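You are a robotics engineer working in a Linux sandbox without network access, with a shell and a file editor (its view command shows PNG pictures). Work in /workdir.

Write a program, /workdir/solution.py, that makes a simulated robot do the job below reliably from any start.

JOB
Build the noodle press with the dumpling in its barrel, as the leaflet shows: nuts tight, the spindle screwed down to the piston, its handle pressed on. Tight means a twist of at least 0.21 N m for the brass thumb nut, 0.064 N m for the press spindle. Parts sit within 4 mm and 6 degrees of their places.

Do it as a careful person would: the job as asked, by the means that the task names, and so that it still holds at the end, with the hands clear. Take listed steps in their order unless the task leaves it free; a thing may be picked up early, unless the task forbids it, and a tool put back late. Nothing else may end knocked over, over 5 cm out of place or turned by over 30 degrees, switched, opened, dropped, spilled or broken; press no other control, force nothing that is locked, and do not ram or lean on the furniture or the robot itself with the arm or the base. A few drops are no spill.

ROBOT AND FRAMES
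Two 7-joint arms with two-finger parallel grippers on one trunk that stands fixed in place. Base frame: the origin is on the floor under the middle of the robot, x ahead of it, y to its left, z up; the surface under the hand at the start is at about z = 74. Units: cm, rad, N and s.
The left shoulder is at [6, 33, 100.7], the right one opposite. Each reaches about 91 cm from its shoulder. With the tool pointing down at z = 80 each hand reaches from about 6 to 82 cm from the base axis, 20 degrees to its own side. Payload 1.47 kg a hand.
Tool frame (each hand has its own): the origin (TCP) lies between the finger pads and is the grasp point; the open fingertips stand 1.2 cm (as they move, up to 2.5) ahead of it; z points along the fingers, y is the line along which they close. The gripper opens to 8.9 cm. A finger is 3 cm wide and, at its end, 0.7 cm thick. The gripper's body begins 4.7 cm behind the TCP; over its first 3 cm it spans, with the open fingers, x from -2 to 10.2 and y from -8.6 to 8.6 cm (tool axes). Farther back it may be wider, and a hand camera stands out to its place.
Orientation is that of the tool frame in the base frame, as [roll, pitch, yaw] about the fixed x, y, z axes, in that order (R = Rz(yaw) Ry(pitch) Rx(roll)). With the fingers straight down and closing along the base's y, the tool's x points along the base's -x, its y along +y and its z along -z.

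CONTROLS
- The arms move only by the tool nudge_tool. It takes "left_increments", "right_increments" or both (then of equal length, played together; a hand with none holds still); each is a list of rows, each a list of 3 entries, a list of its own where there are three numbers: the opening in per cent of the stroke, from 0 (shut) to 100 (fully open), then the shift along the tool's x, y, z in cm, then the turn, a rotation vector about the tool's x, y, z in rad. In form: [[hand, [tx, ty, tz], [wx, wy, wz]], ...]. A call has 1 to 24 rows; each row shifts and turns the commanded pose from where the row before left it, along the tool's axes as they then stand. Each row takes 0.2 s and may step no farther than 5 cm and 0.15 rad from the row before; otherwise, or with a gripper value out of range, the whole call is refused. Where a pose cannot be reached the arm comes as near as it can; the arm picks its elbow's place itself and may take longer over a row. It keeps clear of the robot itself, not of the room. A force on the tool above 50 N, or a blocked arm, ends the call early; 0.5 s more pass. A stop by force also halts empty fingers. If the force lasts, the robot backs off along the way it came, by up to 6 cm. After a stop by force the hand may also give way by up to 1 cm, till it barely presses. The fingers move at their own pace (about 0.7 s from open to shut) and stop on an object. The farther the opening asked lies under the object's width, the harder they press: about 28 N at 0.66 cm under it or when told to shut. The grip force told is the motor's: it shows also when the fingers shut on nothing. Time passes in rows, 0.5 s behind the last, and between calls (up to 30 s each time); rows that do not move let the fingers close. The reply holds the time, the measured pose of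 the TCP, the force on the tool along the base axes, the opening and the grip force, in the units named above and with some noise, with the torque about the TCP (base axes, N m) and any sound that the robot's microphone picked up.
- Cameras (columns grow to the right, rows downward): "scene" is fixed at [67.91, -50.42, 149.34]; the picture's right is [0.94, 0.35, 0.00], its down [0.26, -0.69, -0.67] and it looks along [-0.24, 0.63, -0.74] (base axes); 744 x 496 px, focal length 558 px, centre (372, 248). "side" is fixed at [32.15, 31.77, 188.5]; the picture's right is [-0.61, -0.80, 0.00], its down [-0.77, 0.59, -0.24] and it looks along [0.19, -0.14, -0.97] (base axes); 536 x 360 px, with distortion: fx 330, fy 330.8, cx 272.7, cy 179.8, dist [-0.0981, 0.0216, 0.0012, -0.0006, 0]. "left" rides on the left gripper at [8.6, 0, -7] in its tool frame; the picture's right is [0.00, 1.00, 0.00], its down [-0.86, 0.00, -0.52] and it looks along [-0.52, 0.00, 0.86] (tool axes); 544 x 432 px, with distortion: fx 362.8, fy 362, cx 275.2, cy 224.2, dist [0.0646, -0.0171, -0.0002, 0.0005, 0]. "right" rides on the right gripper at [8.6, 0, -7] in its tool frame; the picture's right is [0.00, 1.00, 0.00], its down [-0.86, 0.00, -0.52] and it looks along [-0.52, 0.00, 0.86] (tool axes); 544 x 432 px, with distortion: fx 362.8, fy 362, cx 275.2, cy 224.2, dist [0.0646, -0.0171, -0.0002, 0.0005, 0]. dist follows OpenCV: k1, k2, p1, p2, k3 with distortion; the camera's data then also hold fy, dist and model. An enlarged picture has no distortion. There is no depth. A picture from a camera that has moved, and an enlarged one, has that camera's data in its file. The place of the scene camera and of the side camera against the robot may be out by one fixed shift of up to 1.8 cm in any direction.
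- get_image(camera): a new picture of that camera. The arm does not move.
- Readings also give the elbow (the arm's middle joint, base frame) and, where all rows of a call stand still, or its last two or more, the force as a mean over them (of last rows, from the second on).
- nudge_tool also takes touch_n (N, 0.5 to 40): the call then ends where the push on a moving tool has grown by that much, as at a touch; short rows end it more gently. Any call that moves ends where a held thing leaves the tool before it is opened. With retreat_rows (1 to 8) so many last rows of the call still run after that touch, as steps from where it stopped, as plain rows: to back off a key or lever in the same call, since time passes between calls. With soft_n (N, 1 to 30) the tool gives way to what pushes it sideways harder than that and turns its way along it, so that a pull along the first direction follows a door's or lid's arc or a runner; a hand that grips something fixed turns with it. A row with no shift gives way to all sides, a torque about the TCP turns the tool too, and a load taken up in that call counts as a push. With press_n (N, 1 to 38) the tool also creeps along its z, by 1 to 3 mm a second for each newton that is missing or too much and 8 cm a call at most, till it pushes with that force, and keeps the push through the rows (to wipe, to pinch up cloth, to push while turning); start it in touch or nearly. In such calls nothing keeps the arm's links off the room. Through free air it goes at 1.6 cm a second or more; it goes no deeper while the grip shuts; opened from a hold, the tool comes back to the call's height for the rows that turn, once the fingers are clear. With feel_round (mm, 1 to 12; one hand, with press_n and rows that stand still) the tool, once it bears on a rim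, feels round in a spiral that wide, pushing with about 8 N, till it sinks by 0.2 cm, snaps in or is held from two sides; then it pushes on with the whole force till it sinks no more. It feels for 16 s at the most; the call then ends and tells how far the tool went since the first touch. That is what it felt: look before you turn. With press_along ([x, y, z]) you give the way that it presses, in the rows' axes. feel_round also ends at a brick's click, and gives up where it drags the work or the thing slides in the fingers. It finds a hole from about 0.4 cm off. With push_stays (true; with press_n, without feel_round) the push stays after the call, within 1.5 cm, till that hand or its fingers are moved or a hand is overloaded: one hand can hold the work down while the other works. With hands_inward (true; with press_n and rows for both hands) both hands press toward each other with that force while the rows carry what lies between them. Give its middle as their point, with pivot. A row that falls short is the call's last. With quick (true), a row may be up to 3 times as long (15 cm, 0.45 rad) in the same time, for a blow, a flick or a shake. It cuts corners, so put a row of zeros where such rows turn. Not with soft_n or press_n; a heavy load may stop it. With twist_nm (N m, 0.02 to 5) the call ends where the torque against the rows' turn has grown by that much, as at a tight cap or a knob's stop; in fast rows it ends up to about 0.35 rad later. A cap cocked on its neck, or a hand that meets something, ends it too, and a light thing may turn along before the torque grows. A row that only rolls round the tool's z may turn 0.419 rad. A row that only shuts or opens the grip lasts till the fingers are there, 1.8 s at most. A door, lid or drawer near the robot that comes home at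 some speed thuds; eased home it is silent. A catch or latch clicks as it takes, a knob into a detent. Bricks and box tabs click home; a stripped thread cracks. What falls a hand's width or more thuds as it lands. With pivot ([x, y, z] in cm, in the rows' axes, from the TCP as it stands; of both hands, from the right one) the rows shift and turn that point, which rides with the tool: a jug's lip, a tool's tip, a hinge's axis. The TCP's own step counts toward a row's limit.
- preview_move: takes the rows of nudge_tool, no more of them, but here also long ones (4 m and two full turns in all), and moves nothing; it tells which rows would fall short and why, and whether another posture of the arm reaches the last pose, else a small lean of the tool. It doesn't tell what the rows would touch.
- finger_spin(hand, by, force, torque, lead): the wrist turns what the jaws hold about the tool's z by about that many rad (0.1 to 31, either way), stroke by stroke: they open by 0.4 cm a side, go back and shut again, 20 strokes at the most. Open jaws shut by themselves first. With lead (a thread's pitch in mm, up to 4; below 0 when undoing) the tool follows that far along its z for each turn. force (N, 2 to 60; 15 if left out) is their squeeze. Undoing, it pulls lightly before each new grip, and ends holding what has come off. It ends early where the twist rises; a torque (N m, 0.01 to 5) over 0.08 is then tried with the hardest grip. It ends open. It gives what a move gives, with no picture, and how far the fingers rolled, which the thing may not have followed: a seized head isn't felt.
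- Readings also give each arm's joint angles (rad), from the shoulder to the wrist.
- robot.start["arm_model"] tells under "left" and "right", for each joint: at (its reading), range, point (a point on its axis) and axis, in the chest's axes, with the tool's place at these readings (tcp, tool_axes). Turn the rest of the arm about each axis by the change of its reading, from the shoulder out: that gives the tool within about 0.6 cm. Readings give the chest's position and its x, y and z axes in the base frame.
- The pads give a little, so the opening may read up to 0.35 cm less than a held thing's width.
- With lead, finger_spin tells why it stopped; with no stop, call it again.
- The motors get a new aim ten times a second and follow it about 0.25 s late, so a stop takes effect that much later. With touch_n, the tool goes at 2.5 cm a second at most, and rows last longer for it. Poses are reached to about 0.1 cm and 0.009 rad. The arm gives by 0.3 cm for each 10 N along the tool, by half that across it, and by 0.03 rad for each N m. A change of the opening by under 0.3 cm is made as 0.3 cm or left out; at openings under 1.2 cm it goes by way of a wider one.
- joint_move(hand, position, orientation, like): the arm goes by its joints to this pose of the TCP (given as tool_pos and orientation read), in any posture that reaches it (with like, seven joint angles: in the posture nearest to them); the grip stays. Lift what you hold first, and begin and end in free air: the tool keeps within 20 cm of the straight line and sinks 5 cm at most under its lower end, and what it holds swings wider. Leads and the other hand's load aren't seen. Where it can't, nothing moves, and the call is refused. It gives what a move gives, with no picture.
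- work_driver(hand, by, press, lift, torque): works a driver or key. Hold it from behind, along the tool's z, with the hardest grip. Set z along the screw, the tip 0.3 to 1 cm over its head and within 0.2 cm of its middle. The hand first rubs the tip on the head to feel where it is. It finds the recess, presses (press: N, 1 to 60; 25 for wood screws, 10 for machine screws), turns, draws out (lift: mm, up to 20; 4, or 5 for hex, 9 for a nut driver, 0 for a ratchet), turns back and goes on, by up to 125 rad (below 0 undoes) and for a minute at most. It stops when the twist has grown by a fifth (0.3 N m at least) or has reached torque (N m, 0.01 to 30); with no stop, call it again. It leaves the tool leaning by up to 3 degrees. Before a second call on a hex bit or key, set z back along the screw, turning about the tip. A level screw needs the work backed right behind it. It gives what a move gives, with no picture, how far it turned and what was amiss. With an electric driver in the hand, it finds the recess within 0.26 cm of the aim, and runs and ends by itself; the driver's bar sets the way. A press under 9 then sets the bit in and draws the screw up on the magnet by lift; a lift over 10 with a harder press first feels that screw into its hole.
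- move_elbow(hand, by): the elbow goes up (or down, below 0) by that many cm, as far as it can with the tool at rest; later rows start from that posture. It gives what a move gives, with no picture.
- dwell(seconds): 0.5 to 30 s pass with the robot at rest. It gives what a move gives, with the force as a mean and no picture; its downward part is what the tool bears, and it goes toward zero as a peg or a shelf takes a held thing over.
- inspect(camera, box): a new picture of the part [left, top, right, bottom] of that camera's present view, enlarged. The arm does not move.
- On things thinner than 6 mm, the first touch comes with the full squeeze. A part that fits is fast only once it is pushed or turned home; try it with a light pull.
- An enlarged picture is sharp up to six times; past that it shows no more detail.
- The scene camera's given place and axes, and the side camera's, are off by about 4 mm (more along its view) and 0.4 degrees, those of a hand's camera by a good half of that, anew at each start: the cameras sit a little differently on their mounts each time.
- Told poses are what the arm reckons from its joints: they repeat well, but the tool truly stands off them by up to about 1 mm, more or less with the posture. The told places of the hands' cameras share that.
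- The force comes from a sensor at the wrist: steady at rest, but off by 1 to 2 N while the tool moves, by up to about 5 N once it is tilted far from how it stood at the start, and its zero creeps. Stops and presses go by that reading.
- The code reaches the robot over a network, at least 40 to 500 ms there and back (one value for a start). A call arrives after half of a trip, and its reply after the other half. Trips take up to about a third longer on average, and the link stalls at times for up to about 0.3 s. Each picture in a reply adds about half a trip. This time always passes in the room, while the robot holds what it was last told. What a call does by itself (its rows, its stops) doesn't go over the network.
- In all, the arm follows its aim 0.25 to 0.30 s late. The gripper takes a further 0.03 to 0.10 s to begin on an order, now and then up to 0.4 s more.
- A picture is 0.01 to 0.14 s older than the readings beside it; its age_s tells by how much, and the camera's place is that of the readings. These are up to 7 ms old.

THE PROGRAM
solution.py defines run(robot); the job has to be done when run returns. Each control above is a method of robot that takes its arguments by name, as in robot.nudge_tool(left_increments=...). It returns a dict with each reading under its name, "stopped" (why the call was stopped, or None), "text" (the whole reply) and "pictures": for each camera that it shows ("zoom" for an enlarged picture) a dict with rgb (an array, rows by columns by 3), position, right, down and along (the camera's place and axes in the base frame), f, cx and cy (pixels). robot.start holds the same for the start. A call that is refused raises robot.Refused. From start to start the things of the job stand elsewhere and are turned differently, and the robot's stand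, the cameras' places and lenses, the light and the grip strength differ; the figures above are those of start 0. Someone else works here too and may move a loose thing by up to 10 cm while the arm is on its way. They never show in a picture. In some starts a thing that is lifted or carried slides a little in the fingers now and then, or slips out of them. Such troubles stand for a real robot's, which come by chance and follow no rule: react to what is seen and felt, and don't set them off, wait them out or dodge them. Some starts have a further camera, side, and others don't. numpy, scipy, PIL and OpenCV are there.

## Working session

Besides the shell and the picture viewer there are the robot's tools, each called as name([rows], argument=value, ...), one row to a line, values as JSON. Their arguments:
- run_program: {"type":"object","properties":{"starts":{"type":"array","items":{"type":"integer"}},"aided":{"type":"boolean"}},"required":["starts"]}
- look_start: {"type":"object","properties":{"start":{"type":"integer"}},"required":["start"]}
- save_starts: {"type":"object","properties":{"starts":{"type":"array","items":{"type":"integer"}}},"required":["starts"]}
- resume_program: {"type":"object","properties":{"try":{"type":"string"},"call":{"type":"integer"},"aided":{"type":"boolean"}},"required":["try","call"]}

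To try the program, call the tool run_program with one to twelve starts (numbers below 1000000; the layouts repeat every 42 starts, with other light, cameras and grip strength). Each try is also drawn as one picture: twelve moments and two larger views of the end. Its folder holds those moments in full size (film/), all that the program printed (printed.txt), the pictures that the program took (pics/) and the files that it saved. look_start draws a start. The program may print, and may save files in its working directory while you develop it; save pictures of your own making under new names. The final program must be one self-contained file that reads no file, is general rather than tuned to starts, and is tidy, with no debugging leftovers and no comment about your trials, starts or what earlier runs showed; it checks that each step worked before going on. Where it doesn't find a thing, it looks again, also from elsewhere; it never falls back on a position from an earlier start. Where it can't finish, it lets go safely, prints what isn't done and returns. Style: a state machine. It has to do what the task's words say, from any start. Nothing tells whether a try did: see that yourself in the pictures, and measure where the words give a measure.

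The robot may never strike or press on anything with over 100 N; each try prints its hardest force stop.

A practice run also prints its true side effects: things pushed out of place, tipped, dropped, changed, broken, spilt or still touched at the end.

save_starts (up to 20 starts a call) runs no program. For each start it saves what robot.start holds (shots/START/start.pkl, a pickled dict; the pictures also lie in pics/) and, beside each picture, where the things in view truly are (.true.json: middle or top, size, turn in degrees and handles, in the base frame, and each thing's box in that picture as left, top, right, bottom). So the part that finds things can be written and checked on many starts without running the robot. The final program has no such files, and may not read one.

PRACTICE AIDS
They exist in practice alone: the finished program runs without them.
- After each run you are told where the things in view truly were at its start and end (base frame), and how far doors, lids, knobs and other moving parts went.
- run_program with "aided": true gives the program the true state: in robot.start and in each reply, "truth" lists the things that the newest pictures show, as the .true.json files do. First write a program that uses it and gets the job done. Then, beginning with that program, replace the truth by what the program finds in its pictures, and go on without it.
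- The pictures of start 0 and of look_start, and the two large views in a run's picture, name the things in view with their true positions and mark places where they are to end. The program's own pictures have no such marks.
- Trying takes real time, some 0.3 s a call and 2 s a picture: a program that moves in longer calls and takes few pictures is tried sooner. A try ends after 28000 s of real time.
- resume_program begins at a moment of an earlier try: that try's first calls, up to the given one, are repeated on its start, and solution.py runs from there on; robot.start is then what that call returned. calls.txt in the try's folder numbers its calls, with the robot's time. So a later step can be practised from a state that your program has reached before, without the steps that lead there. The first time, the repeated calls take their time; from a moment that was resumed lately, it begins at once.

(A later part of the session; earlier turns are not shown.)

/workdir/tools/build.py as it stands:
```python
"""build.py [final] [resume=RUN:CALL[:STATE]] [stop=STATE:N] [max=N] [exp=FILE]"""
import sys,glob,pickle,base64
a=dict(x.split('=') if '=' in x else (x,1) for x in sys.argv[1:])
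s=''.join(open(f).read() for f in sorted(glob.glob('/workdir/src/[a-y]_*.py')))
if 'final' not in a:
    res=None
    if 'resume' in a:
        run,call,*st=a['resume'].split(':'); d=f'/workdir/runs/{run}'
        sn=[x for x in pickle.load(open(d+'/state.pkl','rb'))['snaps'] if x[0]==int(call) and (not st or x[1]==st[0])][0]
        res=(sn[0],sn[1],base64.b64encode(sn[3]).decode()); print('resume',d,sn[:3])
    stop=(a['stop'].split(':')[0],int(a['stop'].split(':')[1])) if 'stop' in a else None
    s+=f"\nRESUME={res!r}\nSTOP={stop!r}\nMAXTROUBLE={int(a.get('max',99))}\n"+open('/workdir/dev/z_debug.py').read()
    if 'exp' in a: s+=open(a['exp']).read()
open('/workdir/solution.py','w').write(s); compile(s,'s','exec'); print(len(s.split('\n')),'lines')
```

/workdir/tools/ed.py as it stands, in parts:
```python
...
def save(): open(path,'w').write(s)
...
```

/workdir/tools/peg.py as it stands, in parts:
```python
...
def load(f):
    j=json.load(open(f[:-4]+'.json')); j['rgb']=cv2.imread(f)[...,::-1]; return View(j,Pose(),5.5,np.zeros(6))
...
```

```bash
cd /workdir && python3 - <<'E'
from PIL import Image, ImageDraw
import glob
names=['118_right','120_right','131_right','136_right','204_right','207_right','308_right','517_right']
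W,H=544,432
im=Image.new('RGB',(W*4,H*2))
for i,n in enumerate(names):
    a=Image.open(f'runs/076_start184/pics/{n}.png').convert('RGB')
    ImageDraw.Draw(a).text((4,4),n,fill=(255,0,0))
    im.paste(a,((i%4)*W,(i//4)*H))
im.save('/tmp/o.png')
E
cat dev/z_debug.py; sed -n 430,665p src/f_job.py
```

```text
# ======================= development wrapper =======================
import io, pickle, base64, time, traceback, zlib
np.set_printoptions(suppress=True, precision=2, linewidth=200)
_G = globals()
class _P(pickle.Pickler):
    def persistent_id(s, o):
        if isinstance(o, type) and _G.get(o.__name__) is o and o is not Rotation: return ('c', o.__name__)
        if isinstance(o, Link): return ('l', 0)
        if isinstance(o, np.ndarray) and o.size > 200000: return ('n', 0)
        if isinstance(o, Step): return ('s', 'LAST' if o is LAST_LEG else o.kind)
def _dumps(o):
    b = io.BytesIO(); _P(b).dump(o); return b.getvalue()
def _loads(b, link):
    class U(pickle.Unpickler):
        def persistent_load(s, i): return _G[i[1]] if i[0] == 'c' else link if i[0] == 'l' else None if i[0] == 'n' else STEPS.get(i[1], LAST_LEG)
    return U(io.BytesIO(b)).load()
_D = dict(n=0, job=None, state=None, snaps=[], looks=[], log=None, pics=0, truth=[])
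def _log(*a):
    if _D['log'] is None: _D['log'] = open('log.txt', 'w')
    print(*a, file=_D['log'], flush=True)
_call0 = Link.call
def _call(self, control, **k):
    try: r = _call0(self, control, **k)
    finally: _D['n'] += 1
    hand = k.get('hand') or k.get('camera') or ('left' if 'left_increments' in k else 'right' if 'right_increments' in k else (_D['job'].arm.hand if _D['job'].arm else 'left'))
    opts = {a: (np.round(b, 2).tolist() if not isinstance(b, (str, bool)) else b) for a, b in k.items() if 'incre' not in a and a not in ('hand', 'camera', 'press_along', 'like', 'orientation', 'position')}
    rows = k.get(hand + '_increments')
    extra = [l for l in r['text'].split('\n') if not l.startswith(('clock', 'left_', 'right_', 'chest', 'left joints', 'right joints', 'picture'))]
    if hand in ('left', 'right'):
        g = lambda n: np.array(r[f'{hand}_{n}'])
        _log(f"   #{_D['n']} [{r['clock']:.1f}] {hand[0].upper()} {control[:5]} {len(rows) if rows else ''} {opts or ''} p{g('tool_pos')} f{g('ft_force')} t{g('ft_torque')} w{g('width')} g{g('gripper_force')} q{g('joint angles')[[0,1,2,3,6]]}", ' | '.join(extra)[:200] if control != 'get_image' else '')
    if control == 'get_image': _D['pics'] += 1; _D['truth'] = r.get('truth', [])
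    return r
Link.call = _call
_look0 = Arm.look
def _look(self):
    v = _look0(self); job = _D['job']
    _D['looks'].append(dict(n=_D['n'], pic=_D['pics'], hand=self.hand, state=_D['state'].name, job=zlib.compress(_dumps(job)), p=self.pose.p, R=self.pose.R, width=self.width, truth=_D['truth']))
    if job.todo and _D['state'].name != 'SURVEY':
        for t in _D['truth']:
            if t['name'].endswith(job.step.kind) and job.part and norm(np.array(t['centre']) - job.part.middle) < 6:
                _log('      TRUE', t['name'], t['centre'], t['yaw'], t['tilt'], t['foot_top_z'])
    return v
Arm.look = _look
_fit0 = fit
def fit(views, groups, reach, others=(), mount_play=np.zeros(6)):
    before = [g.bodies[0].pose for g in groups]
    x = _fit0(views, groups, reach, others, mount_play)
    if _D['state'].name not in ('SURVEY', 'SEARCH') and not _D.get('quiet'):
        for g, b in zip(groups, before):
            o = g.bodies[0]; l = likeness(views, g.bodies, others)
            _log(f"      fit {o.kind}{'+' if len(g.bodies) > 1 else ''} d{o.pose.p - b.p} r{rotvec(o.pose.R @ b.R.T) * 57.3} -> {o.pose.p} top {o.top} yaw {o.pose.yaw * 57.3:.1f} like {l if l is None else round(l, 2)}")
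    return x
_track0 = track
def track(views, bodies, *a):
    b = bodies[0].pose; _D['quiet'] = True
    l = _track0(views, bodies, *a); _D['quiet'] = False; o = bodies[0]
    _log(f"      track {o.kind}{'+' if len(bodies) > 1 else ''} d{o.pose.p - b.p} r{rotvec(o.pose.R @ b.R.T) * 57.3} -> {o.pose.p} yaw {o.pose.yaw * 57.3:.1f} like {l:.2f}")
    if norm(o.pose.p - b.p) > 0.5: _log(f"  jump {o.kind} {o.pose.p - b.p} in {_D['state'].name} (call {_D['n']})")
    return l
_enter0 = Job.enter
def _save():
    pickle.dump(dict(snaps=_D['snaps'], looks=_D['looks']), open('state.pkl', 'wb'))
def _enter(self, state):
    _D['state'] = state
    _D['snaps'].append((_D['n'], state.name, self.todo[0].kind if self.todo else '', zlib.compress(_dumps(self))))
    if STOP and state.name == STOP[0] and len(self.todo) <= STOP[1] and 'experiment' in _G: experiment(self); return State.END
    if STOP and state.name == STOP[0] and len(self.todo) <= STOP[1]: return State.FINISH if STOP[0] != 'FINISH' else State.END
    p = self.plan
    _log(f"{state.name} {self.todo[0].kind if self.todo else ''} call {_D['n']} t {self.link.reply['clock']:.0f}", f"{p.arm.hand} lean {p.take.lean} facing {p.take.facing*57.3:.0f}->{p.put.facing*57.3:.0f} {'relay' if p.spot else ''}" if state.name == 'REACH' else '')
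    try:
        nxt = _enter0(self, state)
    except Trouble as e:
        _log('TROUBLE', e); print(f"  (call {_D['n']}, {state.name})"); _D['troubles'] = _D.get('troubles', 0) + 1
        if _D['troubles'] > MAXTROUBLE: return State.END
        raise
    finally:
        _save()
    if state.name == 'SURVEY':
        _log('mounts', [a.mount.round(3).tolist() for a in self.arms])
        for b in self.scene.loose + self.scene.press: _log('   ', b.kind, b.pose.p, round(b.pose.yaw * 57.3, 1))
    if state.name == 'SEAT':
        _log(f'      gap {self.gap():.2f}')
        if _D['n'] - _D['snaps'][-1][0] > 5: print(f"  long seat {self.step.kind} (call {_D['n']})")
    return nxt
Job.enter = _enter
def run(robot):
    try:
        if RESUME:
            link = Link(robot); n, state, blob = RESUME
            job = _loads(zlib.decompress(base64.b64decode(blob)), link); _D['n'] = n; _D['job'] = job; _D['state'] = State[state]
            if 'experiment' in _G: return experiment(job)
            job.run(State[state])
        else:
            _D['job'] = job = Job(robot); job.run()
        print('clock', job.link.reply['clock'], 'calls', _D['n'], 'left to do', len(job.todo))
    except Exception:
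        print(traceback.format_exc()); _log(traceback.format_exc())
        crown = part.skin[part.shape.skin[:, 2] > part.shape.height - 0.1] + 0.1 * UP
        views = [self.arm.look(), *self.inspect_press(np.r_[crown, *[[leg.top + UP] * 4 for leg in legs]])]
        if not self.see_press(views):
            return State.FIND_PRESS
        for body in legs[::-1] if part.kind == "leg" else [part]:
            if not self.is_in_place(body, views):
                self.part = body
                scene.press.remove(body)
                scene.loose.append(body)
                raise Trouble("it is not in its place")
        if self.step.thread:
            return State.SCREW
        return State.PRESS if part.kind == "handle" and not self.is_snapped() else self.done()

    def done(self):
        self.todo.pop(0)
        self.failed = []
        return State.CHOOSE

    # ------------------------------------------------------------------------ making it fast

    def screw(self):
        part, step, thread = self.part, self.step, self.step.thread
        seat, home = self.scene.press[0].pose.p[2] + np.array([step.seat, thread.home])
        start = part.pose + (seat - part.pose.p[2]) * UP
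        arm, run = plan_strokes(self.arms, step, start, self.scene.obstacles(part))
        arm.grip(step.opening)
        self.travel(arm, run[0].near(part.pose))
        if not self.see_press([arm.look()]):
            return State.FIND_PRESS
        self.come_in(run[0])
        turned, seated, tight = 0.0, False, False
        while not tight:
            if turned > 70:
                raise Trouble("it does not get tight")
            idle = arm.reading("ft_torque")[2]
            arm.grip(0)
            self.check_hold()
            before = arm.turn(arm.pose)
            if seated:
                seated, tight = False, self.withstands(idle + thread.tight + 0.07)
            else:   # pads that slide over a seated part's knurl do not always stop the stroke
                stopped = self.stroke(run, part.pose.p[2] - home < 1.2 * thread.pitch)
                seated = stopped or arm.reading("ft_torque")[2] > idle + 0.06 or part.pose.p[2] <= home
            angle = before - arm.turn(arm.pose)
            turned += angle
            part.pose.p[2] = max(home, part.pose.p[2] - angle * thread.pitch / (2 * math.pi))
            if not tight:
                arm.grip(step.opening)
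                self.swing_back(run)
        if part.pose.p[2] - home > 0.4 * (seat - home):
            raise Trouble("it jams before it is down")
        arm.let_go(step)
        part.pose.p[2] = home
        return self.done()

    def stroke(self, run, slowly):
        """Turns the held part clockwise as far as the wrist goes; tells whether the twist stopped it."""
        arm, thread, span = self.arm, self.step.thread, rad(15) * (len(run) - 1)
        sink, twist = -(0.1 + span * thread.pitch / (4 * math.pi)) * UP, thread.tight + 0.13
        if run[0].lean:
            poses = [self.part.pose @ grasp.pose + sink for grasp in run]
            return arm.follow([pose for a, b in zip([arm.pose, *poses], poses) for pose in arm.between(a, b)],
                              twist_nm=twist)
        count = math.ceil(span / (0.13 if slowly else 0.3))
        arm.nudge([(sink @ arm.pose.R, STILL)])
        return arm.nudge([(STILL, span / count * UP)] * count, twist_nm=twist)

    def withstands(self, twist):
        """Turns the held part on by small steps; tells whether the twist, read at rest, gets that high."""
        arm, axis = self.arm, upright(self.part.pose.p)
        step = arm.pose.inverse() @ axis @ upright(yaw=-0.1) @ axis.inverse() @ arm.pose
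        for _ in range(9):
            arm.nudge([(step.p, rotvec(step.R))])
            if arm.reading("ft_torque")[2] >= twist:
                return True
        return False

    def swing_back(self, run):
        """Brings the open fingers back to the start of a stroke."""
        arm, poses = self.arm, [self.part.pose @ grasp.pose for grasp in reversed(run)]
        if run[0].lean:
            arm.move(*[pose for pose in poses[:-1] if arm.turn(pose) > arm.turn(arm.pose)], poses[-1])
        else:
            angle = arm.turn(poses[-1]) - arm.turn(arm.pose)
            count = max(1, math.ceil(angle / 0.4))
            arm.nudge([(STILL, -angle / count * UP)] * count)
            arm.follow([poses[-1]])

    def press(self):
        """Presses on the handle's hub with the shut fingers until it snaps on."""
        arm, tools = self.arm, [self.part.pose @ grasp.pose for grasp in grasps(self.step, (0, 10, -10, 20, -20))]
        tools = [Pose(self.part.top + 1.5 * UP - fingertip(0) * tool.R[:, 2], tool.R) for tool in tools]
        arm.grip(0)
        self.travel(arm, next((tool for tool, slack in zip(tools, arm.slack(tools)) if slack > 0), tools[0]))
        if arm.creep(-2.3 * UP, 6, 0.1):
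            for force in (22, 30, 38):
                if not self.is_snapped():
                    arm.press_down(force, [arm.pose] * 12)
        arm.move(arm.pose + 4 * UP)
        arm.grip(self.step.opening)
        if not self.is_snapped():
            raise Trouble("it does not snap on")
        return State.CHECK

    # ----------------------------------------------------------------------------- trouble

    def recover(self):
        arm, part, step, scene = self.arm, self.part, self.step, self.scene
        if len(self.failed) > 3:
            self.relieve()
        over = arm.load and norm((part.pose.p - scene.place(step).p)[:2]) < 1.5
        if arm.load and self.is_held():
            if over and self.gap() < step.entry + 3:
                arm.move(arm.pose + (step.entry + 3.5 - self.gap()) * UP, step=0.8)
            if len(self.failed) > PATIENCE:
                return State.GIVE_UP
            if not step.probes and self.failed.count(self.plan) > 1 or over and step.kind in ON_ALL_LEGS:
                self.plan = Plan(arm, self.plan.take, self.plan.take, self.origin)
            return State.PUT_DOWN if self.plan.spot else State.GAUGE if step.probes and over else State.ALIGN
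        if over:
            return State.RELEASE
        if arm.load:
            arm.load, part.pose = None, upright([*part.pose.p[:2], TRAY], part.pose.yaw)
        if clearance(scene.obstacles(), arm.pose, arm.width) < SAFE:
            arm.let_go(step)
        if len(self.failed) > PATIENCE:
            return State.GIVE_UP
        return State.CHECK if part in scene.press else State.SEARCH

    def search(self):
        """Looks closely at one hint after another, until the lost part shows clearly."""
        best = (LIKELY, None)
        for spot in self.hints():
            best = max([best, *self.sightings(self.look_closely(spot), spot, 3)], key=first)
            if best[0] > CLEAR:
                break
        if not best[1]:
            raise Trouble("it is nowhere to be seen")
        self.part.pose = best[1].pose
        return State.CHOOSE

    def searcher(self, spot):
        """The arm that is nearest to a spot, with its fingers out of the picture."""
        arm = min(self.free_arms, key=lambda arm: norm(spot - arm.shoulder))
        arm.grip(STROKE)
        return arm

    def hints(self):
        """Spots where the lost part may be: round where it was last, then round the trays and the press."""
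        part, scene, tried = self.part, self.scene, []
        for pose, span in [(part.pose, 16), *((each.pose, 26) for each in scene.trays + scene.press[:1])]:
            centre = np.array([*pose.p[:2], TRAY])
            views = self.look_round(self.searcher(centre), centre, [(70, 10, 42), (-70, 10, 42), (0, 30, 40)])
            found = sorted(self.sightings(views, centre, span), key=first, reverse=True)
            spots = [body.middle for score, body in found if score > FAINT]
            if part.kind == "nut":
                spots[:0] = brassy_spots(views, centre, span, [body for body in scene.bodies if body is not part])
            fresh = (spot for spot in spots if all(norm(spot - other) > 2.5 for other in tried))
            for spot in itertools.islice(fresh, 3):
                tried.append(spot)
                yield spot

    def look_closely(self, spot):
        """Views of a spot from two sides, from as near as the part's size and the things round it allow."""
        arm, shape, views = self.searcher(spot), self.part.shape, []
        near, aims = 15 + max(2 * shape.radius, shape.height), spot + [polar(1, angle, 0.5) for angle in range(6)]
        for side in (1, -1):
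            stations = itertools.product((0, 6, 14), (0, 15, 30, -15), (50, 20, 90, 130))
            tools = [arm.viewpoint(spot, side * turn, lean, near + more) for more, lean, turn in stations]
            views += self.look_from(arm, lookout(arm, tools, aims, self.scene))
        return views

    def sightings(self, views, centre, span):
        """Where the lost part may be round centre, standing, lying, propped up or stuck: (likeness, body)."""
        part, scene, found = self.part, self.scene, []
        scene.loose.remove(part)
        for rest in (upright(yaw=part.pose.yaw), *(part.shape.resting(rad(tilt)) for tilt in self.step.falls)):
            for flat, body in search(views, part.kind, rest, centre, (span, span), scene.floor, 5, scene.bodies):
                askew = Body(part.kind, body.pose)
                propped = follow_leaning(views, askew, scene.bodies) and follow_leaning(views, askew, scene.bodies)
                doubt = 0.05 * body.is_toppled + (propped > flat) * np.clip(scene.sunk(askew) - 0.1, 0, 0.2)
                score, body = max((flat, body), (propped - 0.05, askew), key=first)
                if scene.is_free(body, -0.5 if score > 0.6 else -0.1):
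                    found.append((score - doubt, body))
        stuck = Body(part.kind, part.pose)
        if (score := follow_leaning(views, stuck, scene.bodies)) > CLEAR:
            found.append((score, stuck))
        scene.loose.append(part)
        return found

    def find_press(self):
        scene = self.scene
        views = self.look_round(self.arm, scene.press[0].pose.p, [(0, 20, 48), (60, 10, 48), (-60, 10, 48)])
        for step, count in ((0.8, 15), (0.4, 3)):
            self.see_press(views, step, count)
        raise Trouble("the press has been moved" if self.see_press(views) else "the press is nowhere to be seen")

    def gauge(self):
        arm, step, place = self.arm, self.step, self.scene.place(self.step)
        arm.hold = self.plan.take.pose.inverse()
        points, spots = self.scene.obstacles(arm.load), [place @ Pose(probe) for probe in step.probes]
        spot = max(spots, key=lambda spot: clearance(points, self.plan.tool(spot), arm.width))
        self.travel(arm, self.plan.tool(spot) + (step.entry + 3.5) * UP)
        if not arm.creep(-(step.entry + 5) * UP, 5, 0.12):
            raise Trouble("its lower end meets nothing")
        self.check_hold()
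        arm.load.pose = arm.load.pose + (spot.p[2] - arm.load.pose.p[2]) * UP
        arm.take(arm.load)
        arm.move(arm.pose + (step.entry + 3.5) * UP)
        return State.ALIGN

    # ----------------------------------------------------------------------------- the end

    def finish(self):
        print("The noodle press is built.")
        for arm in self.arms:
            self.park(arm)
        return State.END

    def give_up(self):
        print("Not done:", ", ".join(step.kind for step in self.todo))
        self.relieve()
        arm = self.arm
        if arm and arm.load:
            with contextlib.suppress(Trouble):
                self.travel(arm, self.origin @ arm.hold.inverse() + 4.5 * UP)
            arm.creep((TABLE - 0.5 - arm.load.pose.p[2]) * UP, 5, 0.2)
            arm.let_go(self.step)
        for arm in self.arms:
            self.park(arm)
        return State.END


def run(robot):
    Job(robot).run()
```

View /tmp/o.png

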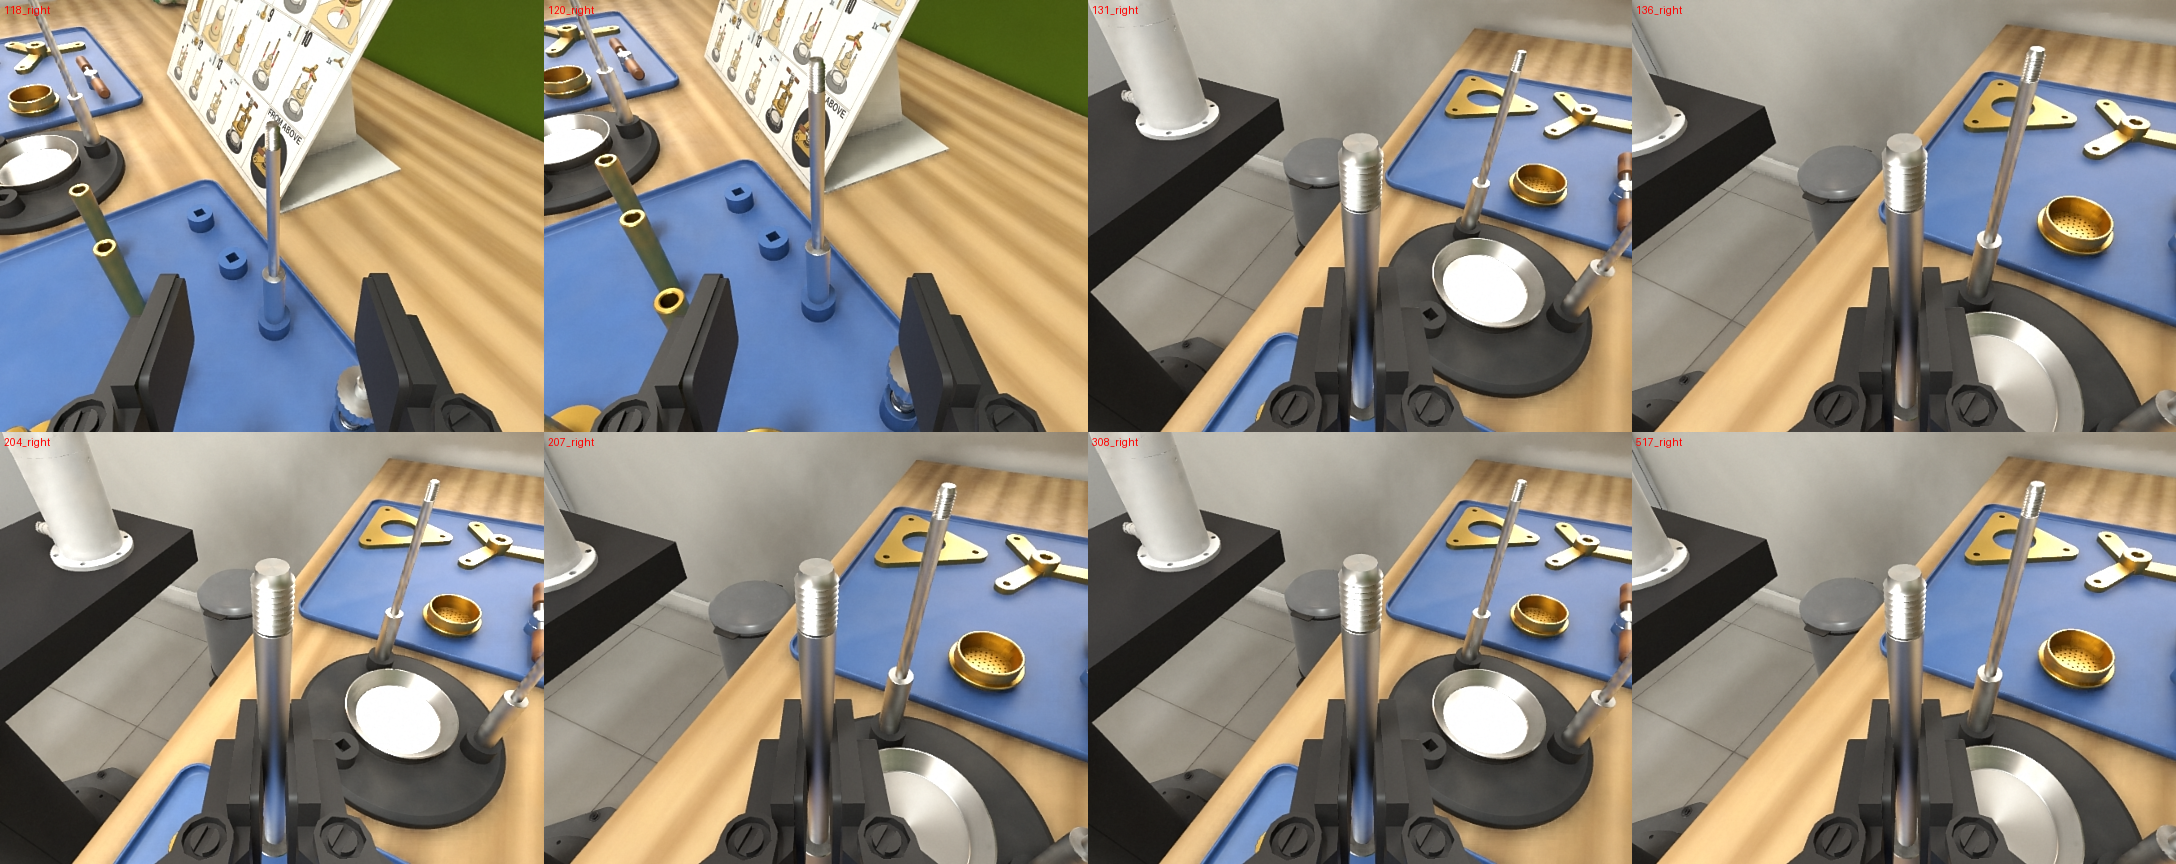

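```bash
cd /workdir && python3 - <<'E'
from PIL import Image, ImageDraw
import glob, json, numpy as np, os
ims=[]
for s in range(180,192):
    d=f'runs/076_start{s}/pics'
    fs=sorted(glob.glob(d+'/*.json'))
    side=[]
    for f in fs:
        j=json.load(open(f))
        if 'scene' in f or 'side' in f: continue
        al=np.array(j['along'])
        if al[2]>-0.76 and int(os.path.basename(f)[:3])>60 and int(os.path.basename(f)[:3])<260: side.append((f,round(al[2],2)))
    print(s,[(os.path.basename(f)[:-5],a) for f,a in side][:8])
    if len(side)>=4: ims.append((s,side[3][0][:-5]+'.png'))
W,H=200,432
im=Image.new('RGB',(W*len(ims),H))
for i,(s,f) in enumerate(ims):
    a=Image.open(f).convert('RGB').crop((175,0,375,432))
    d=ImageDraw.Draw(a); d.text((4,4),str(s),fill=(255,0,0))
    for y in range(0,432,50): d.line((0,y,15,y),fill=(255,0,0))
    im.paste(a,(i*W,0))
im.save('/tmp/o.png')
E
cat src/b_parts.py | sed -n 95,169p; sed -n 150,303p src/e_plan.py
```

```text
180 [('061_left', np.float64(-0.69)), ('119_right', np.float64(-0.72)), ('121_right', np.float64(-0.72)), ('132_right', np.float64(-0.72)), ('136_right', np.float64(-0.72))]
181 [('061_left', np.float64(-0.69)), ('119_right', np.float64(-0.72)), ('121_right', np.float64(-0.72)), ('132_right', np.float64(-0.72)), ('136_right', np.float64(-0.72)), ('196_left', np.float64(-0.7)), ('198_left', np.float64(-0.69)), ('205_left', np.float64(-0.69))]
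182 [('062_left', np.float64(-0.69)), ('119_right', np.float64(-0.72)), ('121_right', np.float64(-0.72)), ('132_right', np.float64(-0.72)), ('137_right', np.float64(-0.72))]
183 [('062_left', np.float64(-0.69)), ('120_right', np.float64(-0.72)), ('122_right', np.float64(-0.72)), ('133_right', np.float64(-0.72)), ('137_right', np.float64(-0.72))]
184 [('062_left', np.float64(-0.69)), ('118_right', np.float64(-0.72)), ('120_right', np.float64(-0.72)), ('131_right', np.float64(-0.72)), ('136_right', np.float64(-0.72)), ('204_right', np.float64(-0.72)), ('207_right', np.float64(-0.72)), ('242_right', np.float64(-0.72))]
185 [('062_left', np.float64(-0.69)), ('121_right', np.float64(-0.72)), ('123_right', np.float64(-0.72)), ('134_right', np.float64(-0.72)), ('138_right', np.float64(-0.72))]
186 [('063_left', np.float64(-0.69)), ('121_right', np.float64(-0.72)), ('123_right', np.float64(-0.72)), ('134_right', np.float64(-0.72)), ('137_right', np.float64(-0.72))]
187 [('061_left', np.float64(-0.69)), ('063_left', np.float64(-0.7)), ('122_right', np.float64(-0.72)), ('124_right', np.float64(-0.72)), ('135_right', np.float64(-0.72)), ('139_right', np.float64(-0.72))]
188 [('061_left', np.float64(-0.69)), ('118_right', np.float64(-0.72)), ('120_right', np.float64(-0.72)), ('131_right', np.float64(-0.72)), ('136_right', np.float64(-0.72))]
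189 [('062_left', np.float64(-0.7)), ('120_right', np.float64(-0.72)), ('122_right', np.float64(-0.72)), ('133_right', np.float64(-0.72)), ('137_right', np.float64(-0.72))]
190 [('061_left', np.float64(-0.69)), ('120_right', np.float64(-0.72)), ('122_right', np.float64(-0.72)), ('133_right', np.float64(-0.72)), ('137_right', np.float64(-0.72))]
191 [('061_left', np.float64(-0.69)), ('122_right', np.float64(-0.72)), ('125_right', np.float64(-0.73)), ('136_right', np.float64(-0.72)), ('139_right', np.float64(-0.72))]
    def top(self):
        return self.pose(self.shape.height * UP)

    @property
    def skin(self):
        return self.pose(self.shape.skin)

    @property
    def is_toppled(self):
        return self.pose.tilt > 0.8


@dataclass
class Thread:
    home: float     # height of the part's underside above the table when it is tight
    pitch: float
    tight: float    # the least twist that it has to take


@dataclass
class Step:
    """One picture of the leaflet."""
    kind: str
    guide: str              # the part that it goes on or in
    seat: float             # height of its underside above the table where it is let go
    entry: float            # how far it slides along its guide on the way there
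    width: float            # between the pads
    opening: float          # of the fingers as they come and go
    tips: float             # height of the lowest fingertip above its underside
    leans: tuple = (0,)     # of the hand that holds it, in degrees
    pushes: tuple = (8, 8)  # the forces that seat it, tried in turn; none: it is left to slide in
    squeeze: float = 0.0    # the opening asked as the fingers close
    count: int = 1
    thread: Thread = None
    probes: tuple = ()      # flat spots beside its place, on which its lower end can be felt
    falls: tuple = ()       # the tilts, in degrees, at which it may lie after a fall

    @property
    def overlap(self):
        """How far the fingers reach down the part, and so how far it can slide in them."""
        return SHAPES[self.kind].height - self.tips

    @property
    def back(self):
        """How far along its axis the hand comes in on the part."""
        return self.overlap + 2.5

    @property
    def sag(self):
        """The extra room that is kept under a slim part, which may have slid unseen."""
        return 2.0 if self.kind in STANDS else 0.0


LEAFLET = [
    Step("dish", "foot", 1.4, 0.6, 0.5, 1.6, 1.06, (1, -1), pushes=(4, 4)),
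    Step("leg", "foot", 1.5, 1.7, 0.8, 5.5, 13.7, (0, 15, 30, 40), pushes=(4, 4, 14), count=3,
         probes=((0, 3, -0.1), (0, -3, -0.1))),
    Step("plate", "leg", 9.2, 12.2, 2.54, 3.5, 0.15),
    Step("cup", "plate", 9.2, 0.8, 6.04, 7.8, 1.15, (0, 15, -15), falls=(109, 180)),
    Step("barrel", "cup", 9.6, 2.0, 5.35, 7.3, 3.2, (0, 15, -15, 30)),
    Step("dumpling", "barrel", 14.2, 1.6, 4.2, 5.8, 1.8, (0, 15, -15, 30), pushes=(), squeeze=3.72,
         falls=(90,)),
    Step("piston", "barrel", 13.0, 2.8, 1.6, 3.5, 3.1, (0, 15, -15, 25), pushes=(3, 3), falls=(111,)),
    Step("sleeve", "leg", 10.0, 11.4, 1.58, 3.5, 5.3, (0, 15, 30, 40), count=3),
    Step("yoke", "leg", 19.5, 1.9, 3.38, 5.0, 0.95, (0, 8, -8)),
    Step("nut", "leg", 21.04, 0.4, 2.77, 4.4, 0.3, (0, 10, -10, 20), pushes=(4, 4), count=3,
         thread=Thread(20.3, 0.125, 0.21), falls=(90, 180)),
    Step("spindle", "yoke", 20.35, 1.15, 2.89, 4.6, 4.1, (0, 15, 30, 40), pushes=(4, 4),
         thread=Thread(18.2, 0.35, 0.064), probes=[polar(3.2, k * THIRD, -0.05) for k in range(3)]),
    Step("handle", "spindle", 25.5, 1.2, 2.2, 4.0, 0.9, (0, 10, -10, 20, -20), pushes=(19, 19)),
]
STEPS = {step.kind: step for step in LEAFLET}
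# Three loose legs can rattle each other out of their sockets. So the last one is taken from the side,
# with its top free, and is held until the other hand has the plate round all three.
LAST_LEG = replace(STEPS["leg"], tips=11.3, leans=(75,))
    raise NoWay(f"the {arm.hand} hand finds no free way")


@dataclass
class Grasp:
    """A tool pose in a part's frame. Grasps of one family hold the part alike."""
    pose: Pose
    lean: float
    facing: float
    family: tuple
    back: float     # how far along its axis the hand comes in

    def near(self, pose):
        """The tool pose before the hand comes in on a part in that pose."""
        return pose @ self.pose @ Pose(-self.back * UP)


def grasps(step, leans):
    """The ways to hold a step's part."""
    shape, reach = SHAPES[step.kind], fingertip(step.width)
    period = 90 if step.kind == "leg" else round(math.degrees(shape.period)) or 15
    facings = range(0, 360, 3 if step is LAST_LEG else 15)
    facings = {"plate": range(30, 360, 60), "handle": (90, 270)}.get(step.kind, facings)
    inset = min(1.5, step.overlap / 2)
    for lean, facing in itertools.product(leans, facings):
        R = tool_axes(rad(facing), rad(lean))
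        pads = (step.tips - inset * R[2, 2] + 1.5 * abs(R[2, 0])) * UP
        if step.kind == "plate":
            pads = pads + polar(3.93, rad(facing + (90 if facing % 120 == 90 else -90)))
        elif step.kind == "dish":
            R = tool_axes(rad(facing), roll=-math.copysign(DISH_WALL, lean))
            pads = polar(4.26, heading(-R[:, 2]), step.tips) - inset * R[:, 2]
        yield Grasp(Pose(pads - (reach - inset) * R[:, 2], R), lean, rad(facing), (lean, facing % period), step.back)


def side_grasps(step, lying, turn):
    """The ways to hold a part that lies in that pose, such that the hand can tip it up by turn degrees."""
    for facing, lean, aside in itertools.product((0, 180), range(-35, 56, 10), (0, 0.6, -0.6, 1.25, -1.25)):
        R = tool_axes(rad(facing), rad(lean))
        pads = lying((step.tips + step.overlap / 2) * UP) + aside * R[:, 0]
        depth = min(step.overlap / 2, (pads[2] - 1.5 * abs(R[2, 0]) - 0.2) / -R[2, 2])
        if depth > 0.2 and -35 <= lean + (-turn if facing else turn) <= 55:
            tool = Pose(pads + (depth - fingertip(step.width)) * R[:, 2], R)
            cost = abs(lean) / 60 + 0.4 * abs(aside) + 2 * max(0.5 - depth, 0)
            yield cost, Grasp(lying.inverse() @ tool, lean, 0.0, (facing, lean), step.back)


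def efforts(arm, step, tools, points, above):
    """How hard it is for an arm to come in to tool poses and to rise that far; infinite where it cannot."""
    ways, costs = [[tool, tool @ Pose(-step.back * UP), tool + above * UP] for tool in tools], []
    for (tool, near, _), slack in zip(ways, arm.slack(sum(ways, [])).reshape(-1, 3).min(1)):
        gap = min(clearance(points, each, step.opening) for each in (tool, near)) if slack > 0 else 0
        cost = (3 * max(0.5 - slack, 0) + 2 * max(1.2 - gap, 0) - 0.2 * gap
                + 0.15 * abs(arm.turn(tool)) + 0.01 * norm(tool.p - arm.shoulder))
        costs.append(cost if gap > 0.15 else math.inf)
    return np.array(costs)


def easiest(arm, step, pose, points, above, hands):
    """For each family, the arm's easiest (cost, grasp) on a part in a pose, also when that far above it."""
    options, best = list(grasps(step, step.leans)), {}
    tools = [pose @ grasp.pose for grasp in options]
    for grasp, tool, cost in zip(options, tools, efforts(arm, step, tools, points, above)):
        cost += abs(grasp.lean) / 30
        cost += sum(3 - clearance(hand.skin, tool + (step.entry - 3) * UP, step.opening) for hand in hands)
        if step is LAST_LEG and arm.side * arm.turn(tool) > 0:
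            continue    # a level hand keeps to its own side, which leaves the press free for the other
        if cost < best.get(grasp.family, (math.inf,))[0]:
            best[grasp.family] = (cost, grasp)
    return best


@dataclass(eq=False)
class Plan:
    """An arm takes a part with one grasp, so that it has the other where it lets go."""
    arm: Arm
    take: Grasp
    put: Grasp
    spot: Pose = None   # where the part is put down; None: it goes on the press

    def tool(self, place):
        """The tool pose that brings the held part to a place."""
        return place @ upright(yaw=self.put.facing - self.take.facing) @ self.arm.hold.inverse()


def bad_luck(failed, arm, family):
    """The cost of trying again what has failed."""
    return 0.4 * sum(plan.arm is arm and plan.take.family == family for plan in failed)


def plan_for(arms, step, part, scene, failed):
    """The easiest way to get a part to the press, by way of a free spot if no arm reaches both."""
    def pairs(takes, puts):
        return [(takes[arm][family][0] + puts[arm][family][0] + bad_luck(failed, arm, family),
                 arm, takes[arm][family][1], puts[arm][family][1])
                for arm in takes for family in takes[arm].keys() & puts[arm].keys()]

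    def options(pose, above):
        return {arm: easiest(arm, step, pose, points, above, scene.hands) for arm in arms}

    points, place = scene.obstacles(part, *scene.built("barrel")), scene.place(step)
    over = max(body.top[2] for body in scene.press) + SAFE - place.p[2] if step.kind != "leg" else 6
    takes, puts = options(part.pose, 6 + step.sag), options(place, over + step.sag)
    if direct := pairs(takes, puts):
        return Plan(*min(direct, key=first)[1:])
    for spot in scene.spots(part)[:40:2] if step.kind not in IN_HOLDERS else ():
        spot = upright(spot, part.pose.yaw)
        there = options(spot, 6)
        if pairs(there, puts) and (relays := pairs(takes, there)):
            return Plan(*min(relays, key=first)[1:], spot)
    raise Trouble(f"no hand can bring the {step.kind} to the press")


def plan_righting(arms, step, part, scene, failed):
    """The easiest way to put a toppled part down so that it falls upright, else to lay it handier.

    One that is upside down is first laid on its side.
    """
    tilt, places, around = part.pose.tilt, scene.spots(part), np.arange(12) * math.pi / 6
    lying, (tip, spins) = part.shape.resting(tilt), (90, around) if tilt > 2.8 else (70, [0.0])
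    part.pose = Pose(part.pose.p, rot(heading(part.pose.R[:, 2]) * UP) @ lying.R)
    stands = [upright(place, yaw) for place in places[::len(places) // 16 + 1] for yaw in around]
    here, there = scene.obstacles(), scene.obstacles(part)
    handy = min(side_grasps(step, lying, tip), key=first)[1]
    for turn in (tip, 0) if stands else ():
        spots, options = [stand @ part.shape.resting(tilt - rad(turn)) for stand in stands], []
        for arm, (cost, put) in itertools.product(arms, side_grasps(step, lying, turn)):
            takes = [replace(put, pose=upright(yaw=spin) @ put.pose, facing=spin) for spin in spins]
            taking = efforts(arm, step, [part.pose @ take.pose for take in takes], here, 6)
            cost += max(TRAY - lowest(spots[0] @ put.pose, step.width), 0) + bad_luck(failed, arm, put.family)
            options.append((cost + taking.min(), arm, takes[taking.argmin()], put))
        for _, arm, take, put in sorted((each for each in options if each[0] < math.inf), key=first)[:8]:
            putting = sum(efforts(arm, step, [spot @ grasp.pose for spot in spots], there, 6)
                          for grasp in ([put] if turn else [put, handy]))
            if putting.min() < math.inf:
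                return Plan(arm, take, put, spots[putting.argmin()])
    raise Trouble(f"no hand can stand the {step.kind} up again")


def plan_strokes(arms, step, pose, points):
    """The arm that turns a threaded part the farthest in a stroke, and its grasps from start to end."""
    for lean in (0, 5, 10, 15, 20):
        runs = []
        for arm in arms:
            options = sorted(grasps(step, [lean]), key=lambda grasp: -arm.turn(pose @ grasp.pose))
            tools = [pose @ grasp.pose for grasp in options]
            slacks = np.minimum(arm.slack(tools), arm.slack([grasp.near(pose) for grasp in options]))
            usable = [slack > 0 and clearance(points, tool, step.opening) > 0.5 for slack, tool in zip(slacks, tools)]
            runs += [(arm, [grasp for _, grasp in run])
                     for good, run in itertools.groupby(zip(usable, options), first) if good]
        arm, run = max(runs, key=lambda each: len(each[1]), default=(None, []))
        if len(run) > 5:
            return arm, run
    raise Trouble(f"no hand can turn the {step.kind}")
```

View /tmp/o.png

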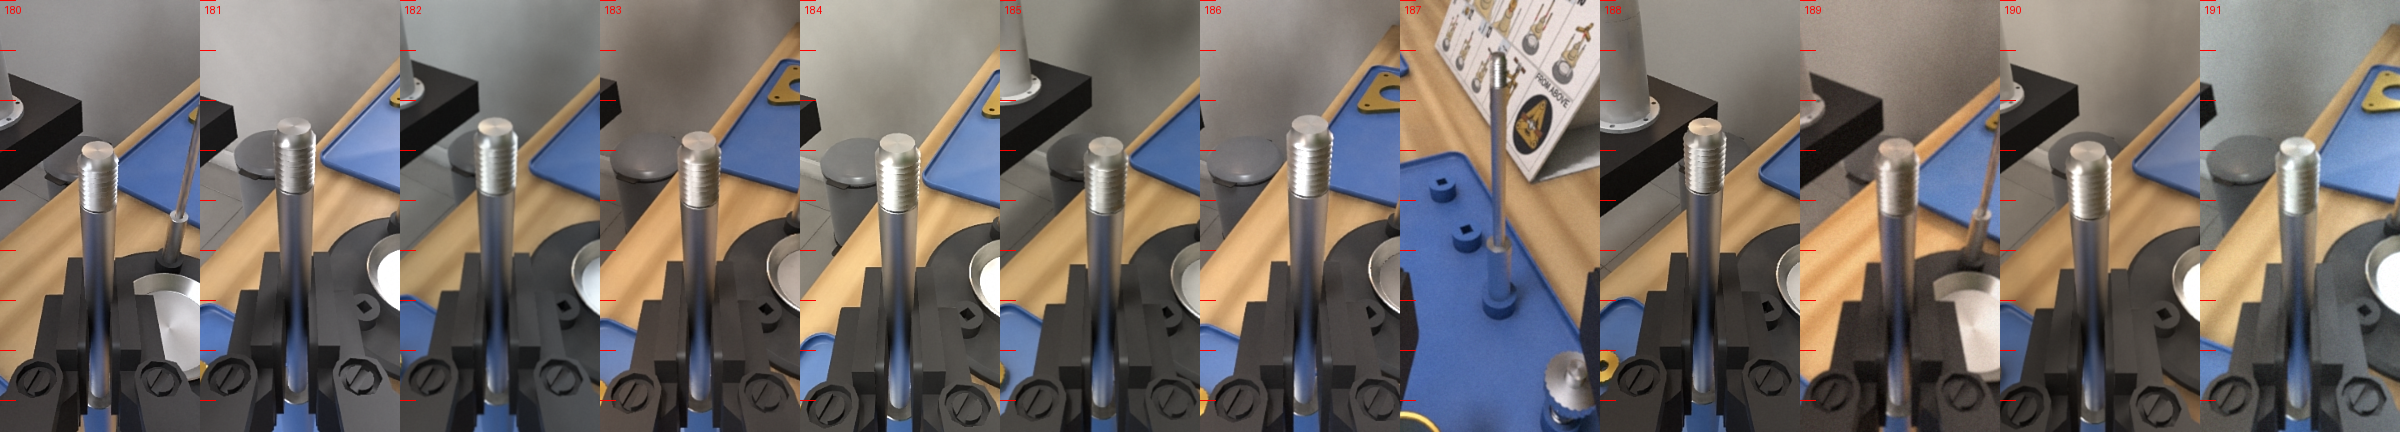

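```bash
cd /workdir && export PYTHONPATH=tools:$PYTHONPATH && python3 tools/build.py stop=CHOOSE:13 max=0 && tail -5 solution.py | cut -c1-200; grep -n "^STOP\|^MAXTROUBLE\|^RESUME" solution.py | cut -c1-100
```

```text
2048 lines
        else:
            _D['job'] = job = Job(robot); job.run()
        print('clock', job.link.reply['clock'], 'calls', _D['n'], 'left to do', len(job.todo))
    except Exception:
        print(traceback.format_exc()); _log(traceback.format_exc())
1945:RESUME=None
1946:STOP=('CHOOSE', 13)
1947:MAXTROUBLE=0
```

run_program(starts=[184], aided=true)

```text
start 184: the program ran to its end; ended at 335 s after 141 calls; force stops 0; side effects: none; picture: runs/077_start184/film.png
truly, at the start (base frame, cm): cast iron press foot middle [59.1, 20.2, 75.6], turned -91.0 degrees; catch dish middle [50.7, 40.0, 75.2], turned -90.0 degrees; three-cornered plate middle [52.0, 60.5, 74.8], turned -90.0 degrees; three-armed yoke middle [67.5, 60.5, 75.4], turned -90.0 degrees; press leg middle [72.2, 1.5, 84.4], turned -90.0 degrees; brass sleeve middle [62.7, 1.5, 79.1], turned -90.0 degrees; press leg middle [72.2, -6.0, 84.4], turned -90.0 degrees; brass sleeve middle [62.7, -6.0, 79.1], turned -90.0 degrees; press leg middle [72.2, -13.5, 84.4], turned -90.0 degrees; brass sleeve middle [62.7, -13.5, 79.1], turned -90.0 degrees; holed die cup middle [61.7, 39.0, 75.6], turned -90.0 degrees; press barrel middle [62.7, -23.0, 77.5], turned -90.0 degrees; rice dumpling middle [48.7, -23.0, 76.1], turned -90.0 degrees; press piston middle [54.2, -13.5, 77.0], turned -90.0 degrees; brass thumb nut middle [47.2, 1.5, 75.1], turned -90.0 degrees; brass thumb nut middle [47.2, -6.0, 75.1], turned -90.0 degrees
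truly, at the end (base frame, cm): cast iron press foot middle [59.1, 20.2, 75.6], turned -91.0 degrees; catch dish middle [59.1, 20.1, 76.2], turned -77.0 degrees; three-cornered plate middle [60.9, 20.1, 83.6], turned -91.0 degrees; three-armed yoke middle [67.5, 60.5, 75.4], turned -90.0 degrees; press leg middle [66.3, 20.0, 85.4], turned -91.0 degrees; brass sleeve middle [62.7, 1.5, 79.1], turned -90.0 degrees; press leg middle [55.6, 26.5, 85.4], turned 27.0 degrees; brass sleeve middle [62.7, -6.0, 79.1], turned -90.0 degrees; press leg middle [55.3, 14.0, 85.4], turned -31.0 degrees; brass sleeve middle [62.7, -13.5, 79.1], turned -90.0 degrees; holed die cup middle [61.7, 39.0, 75.6], turned -90.0 degrees; press barrel middle [62.7, -23.0, 77.5], turned -90.0 degrees; rice dumpling middle [48.7, -23.0, 76.1], turned -90.0 degrees; press piston middle [54.2, -13.5, 77.0], turned -90.0 degrees; brass thumb nut middle [47.2, 1.5, 75.1], turned -90.0 degrees; brass thumb nut middle [47.2, -6.0, 75.1], turned -90.0 degrees
  long seat leg (call 116)
  long seat plate (call 136)
The noodle press is built.
clock 334.9 calls 141 left to do 13
```

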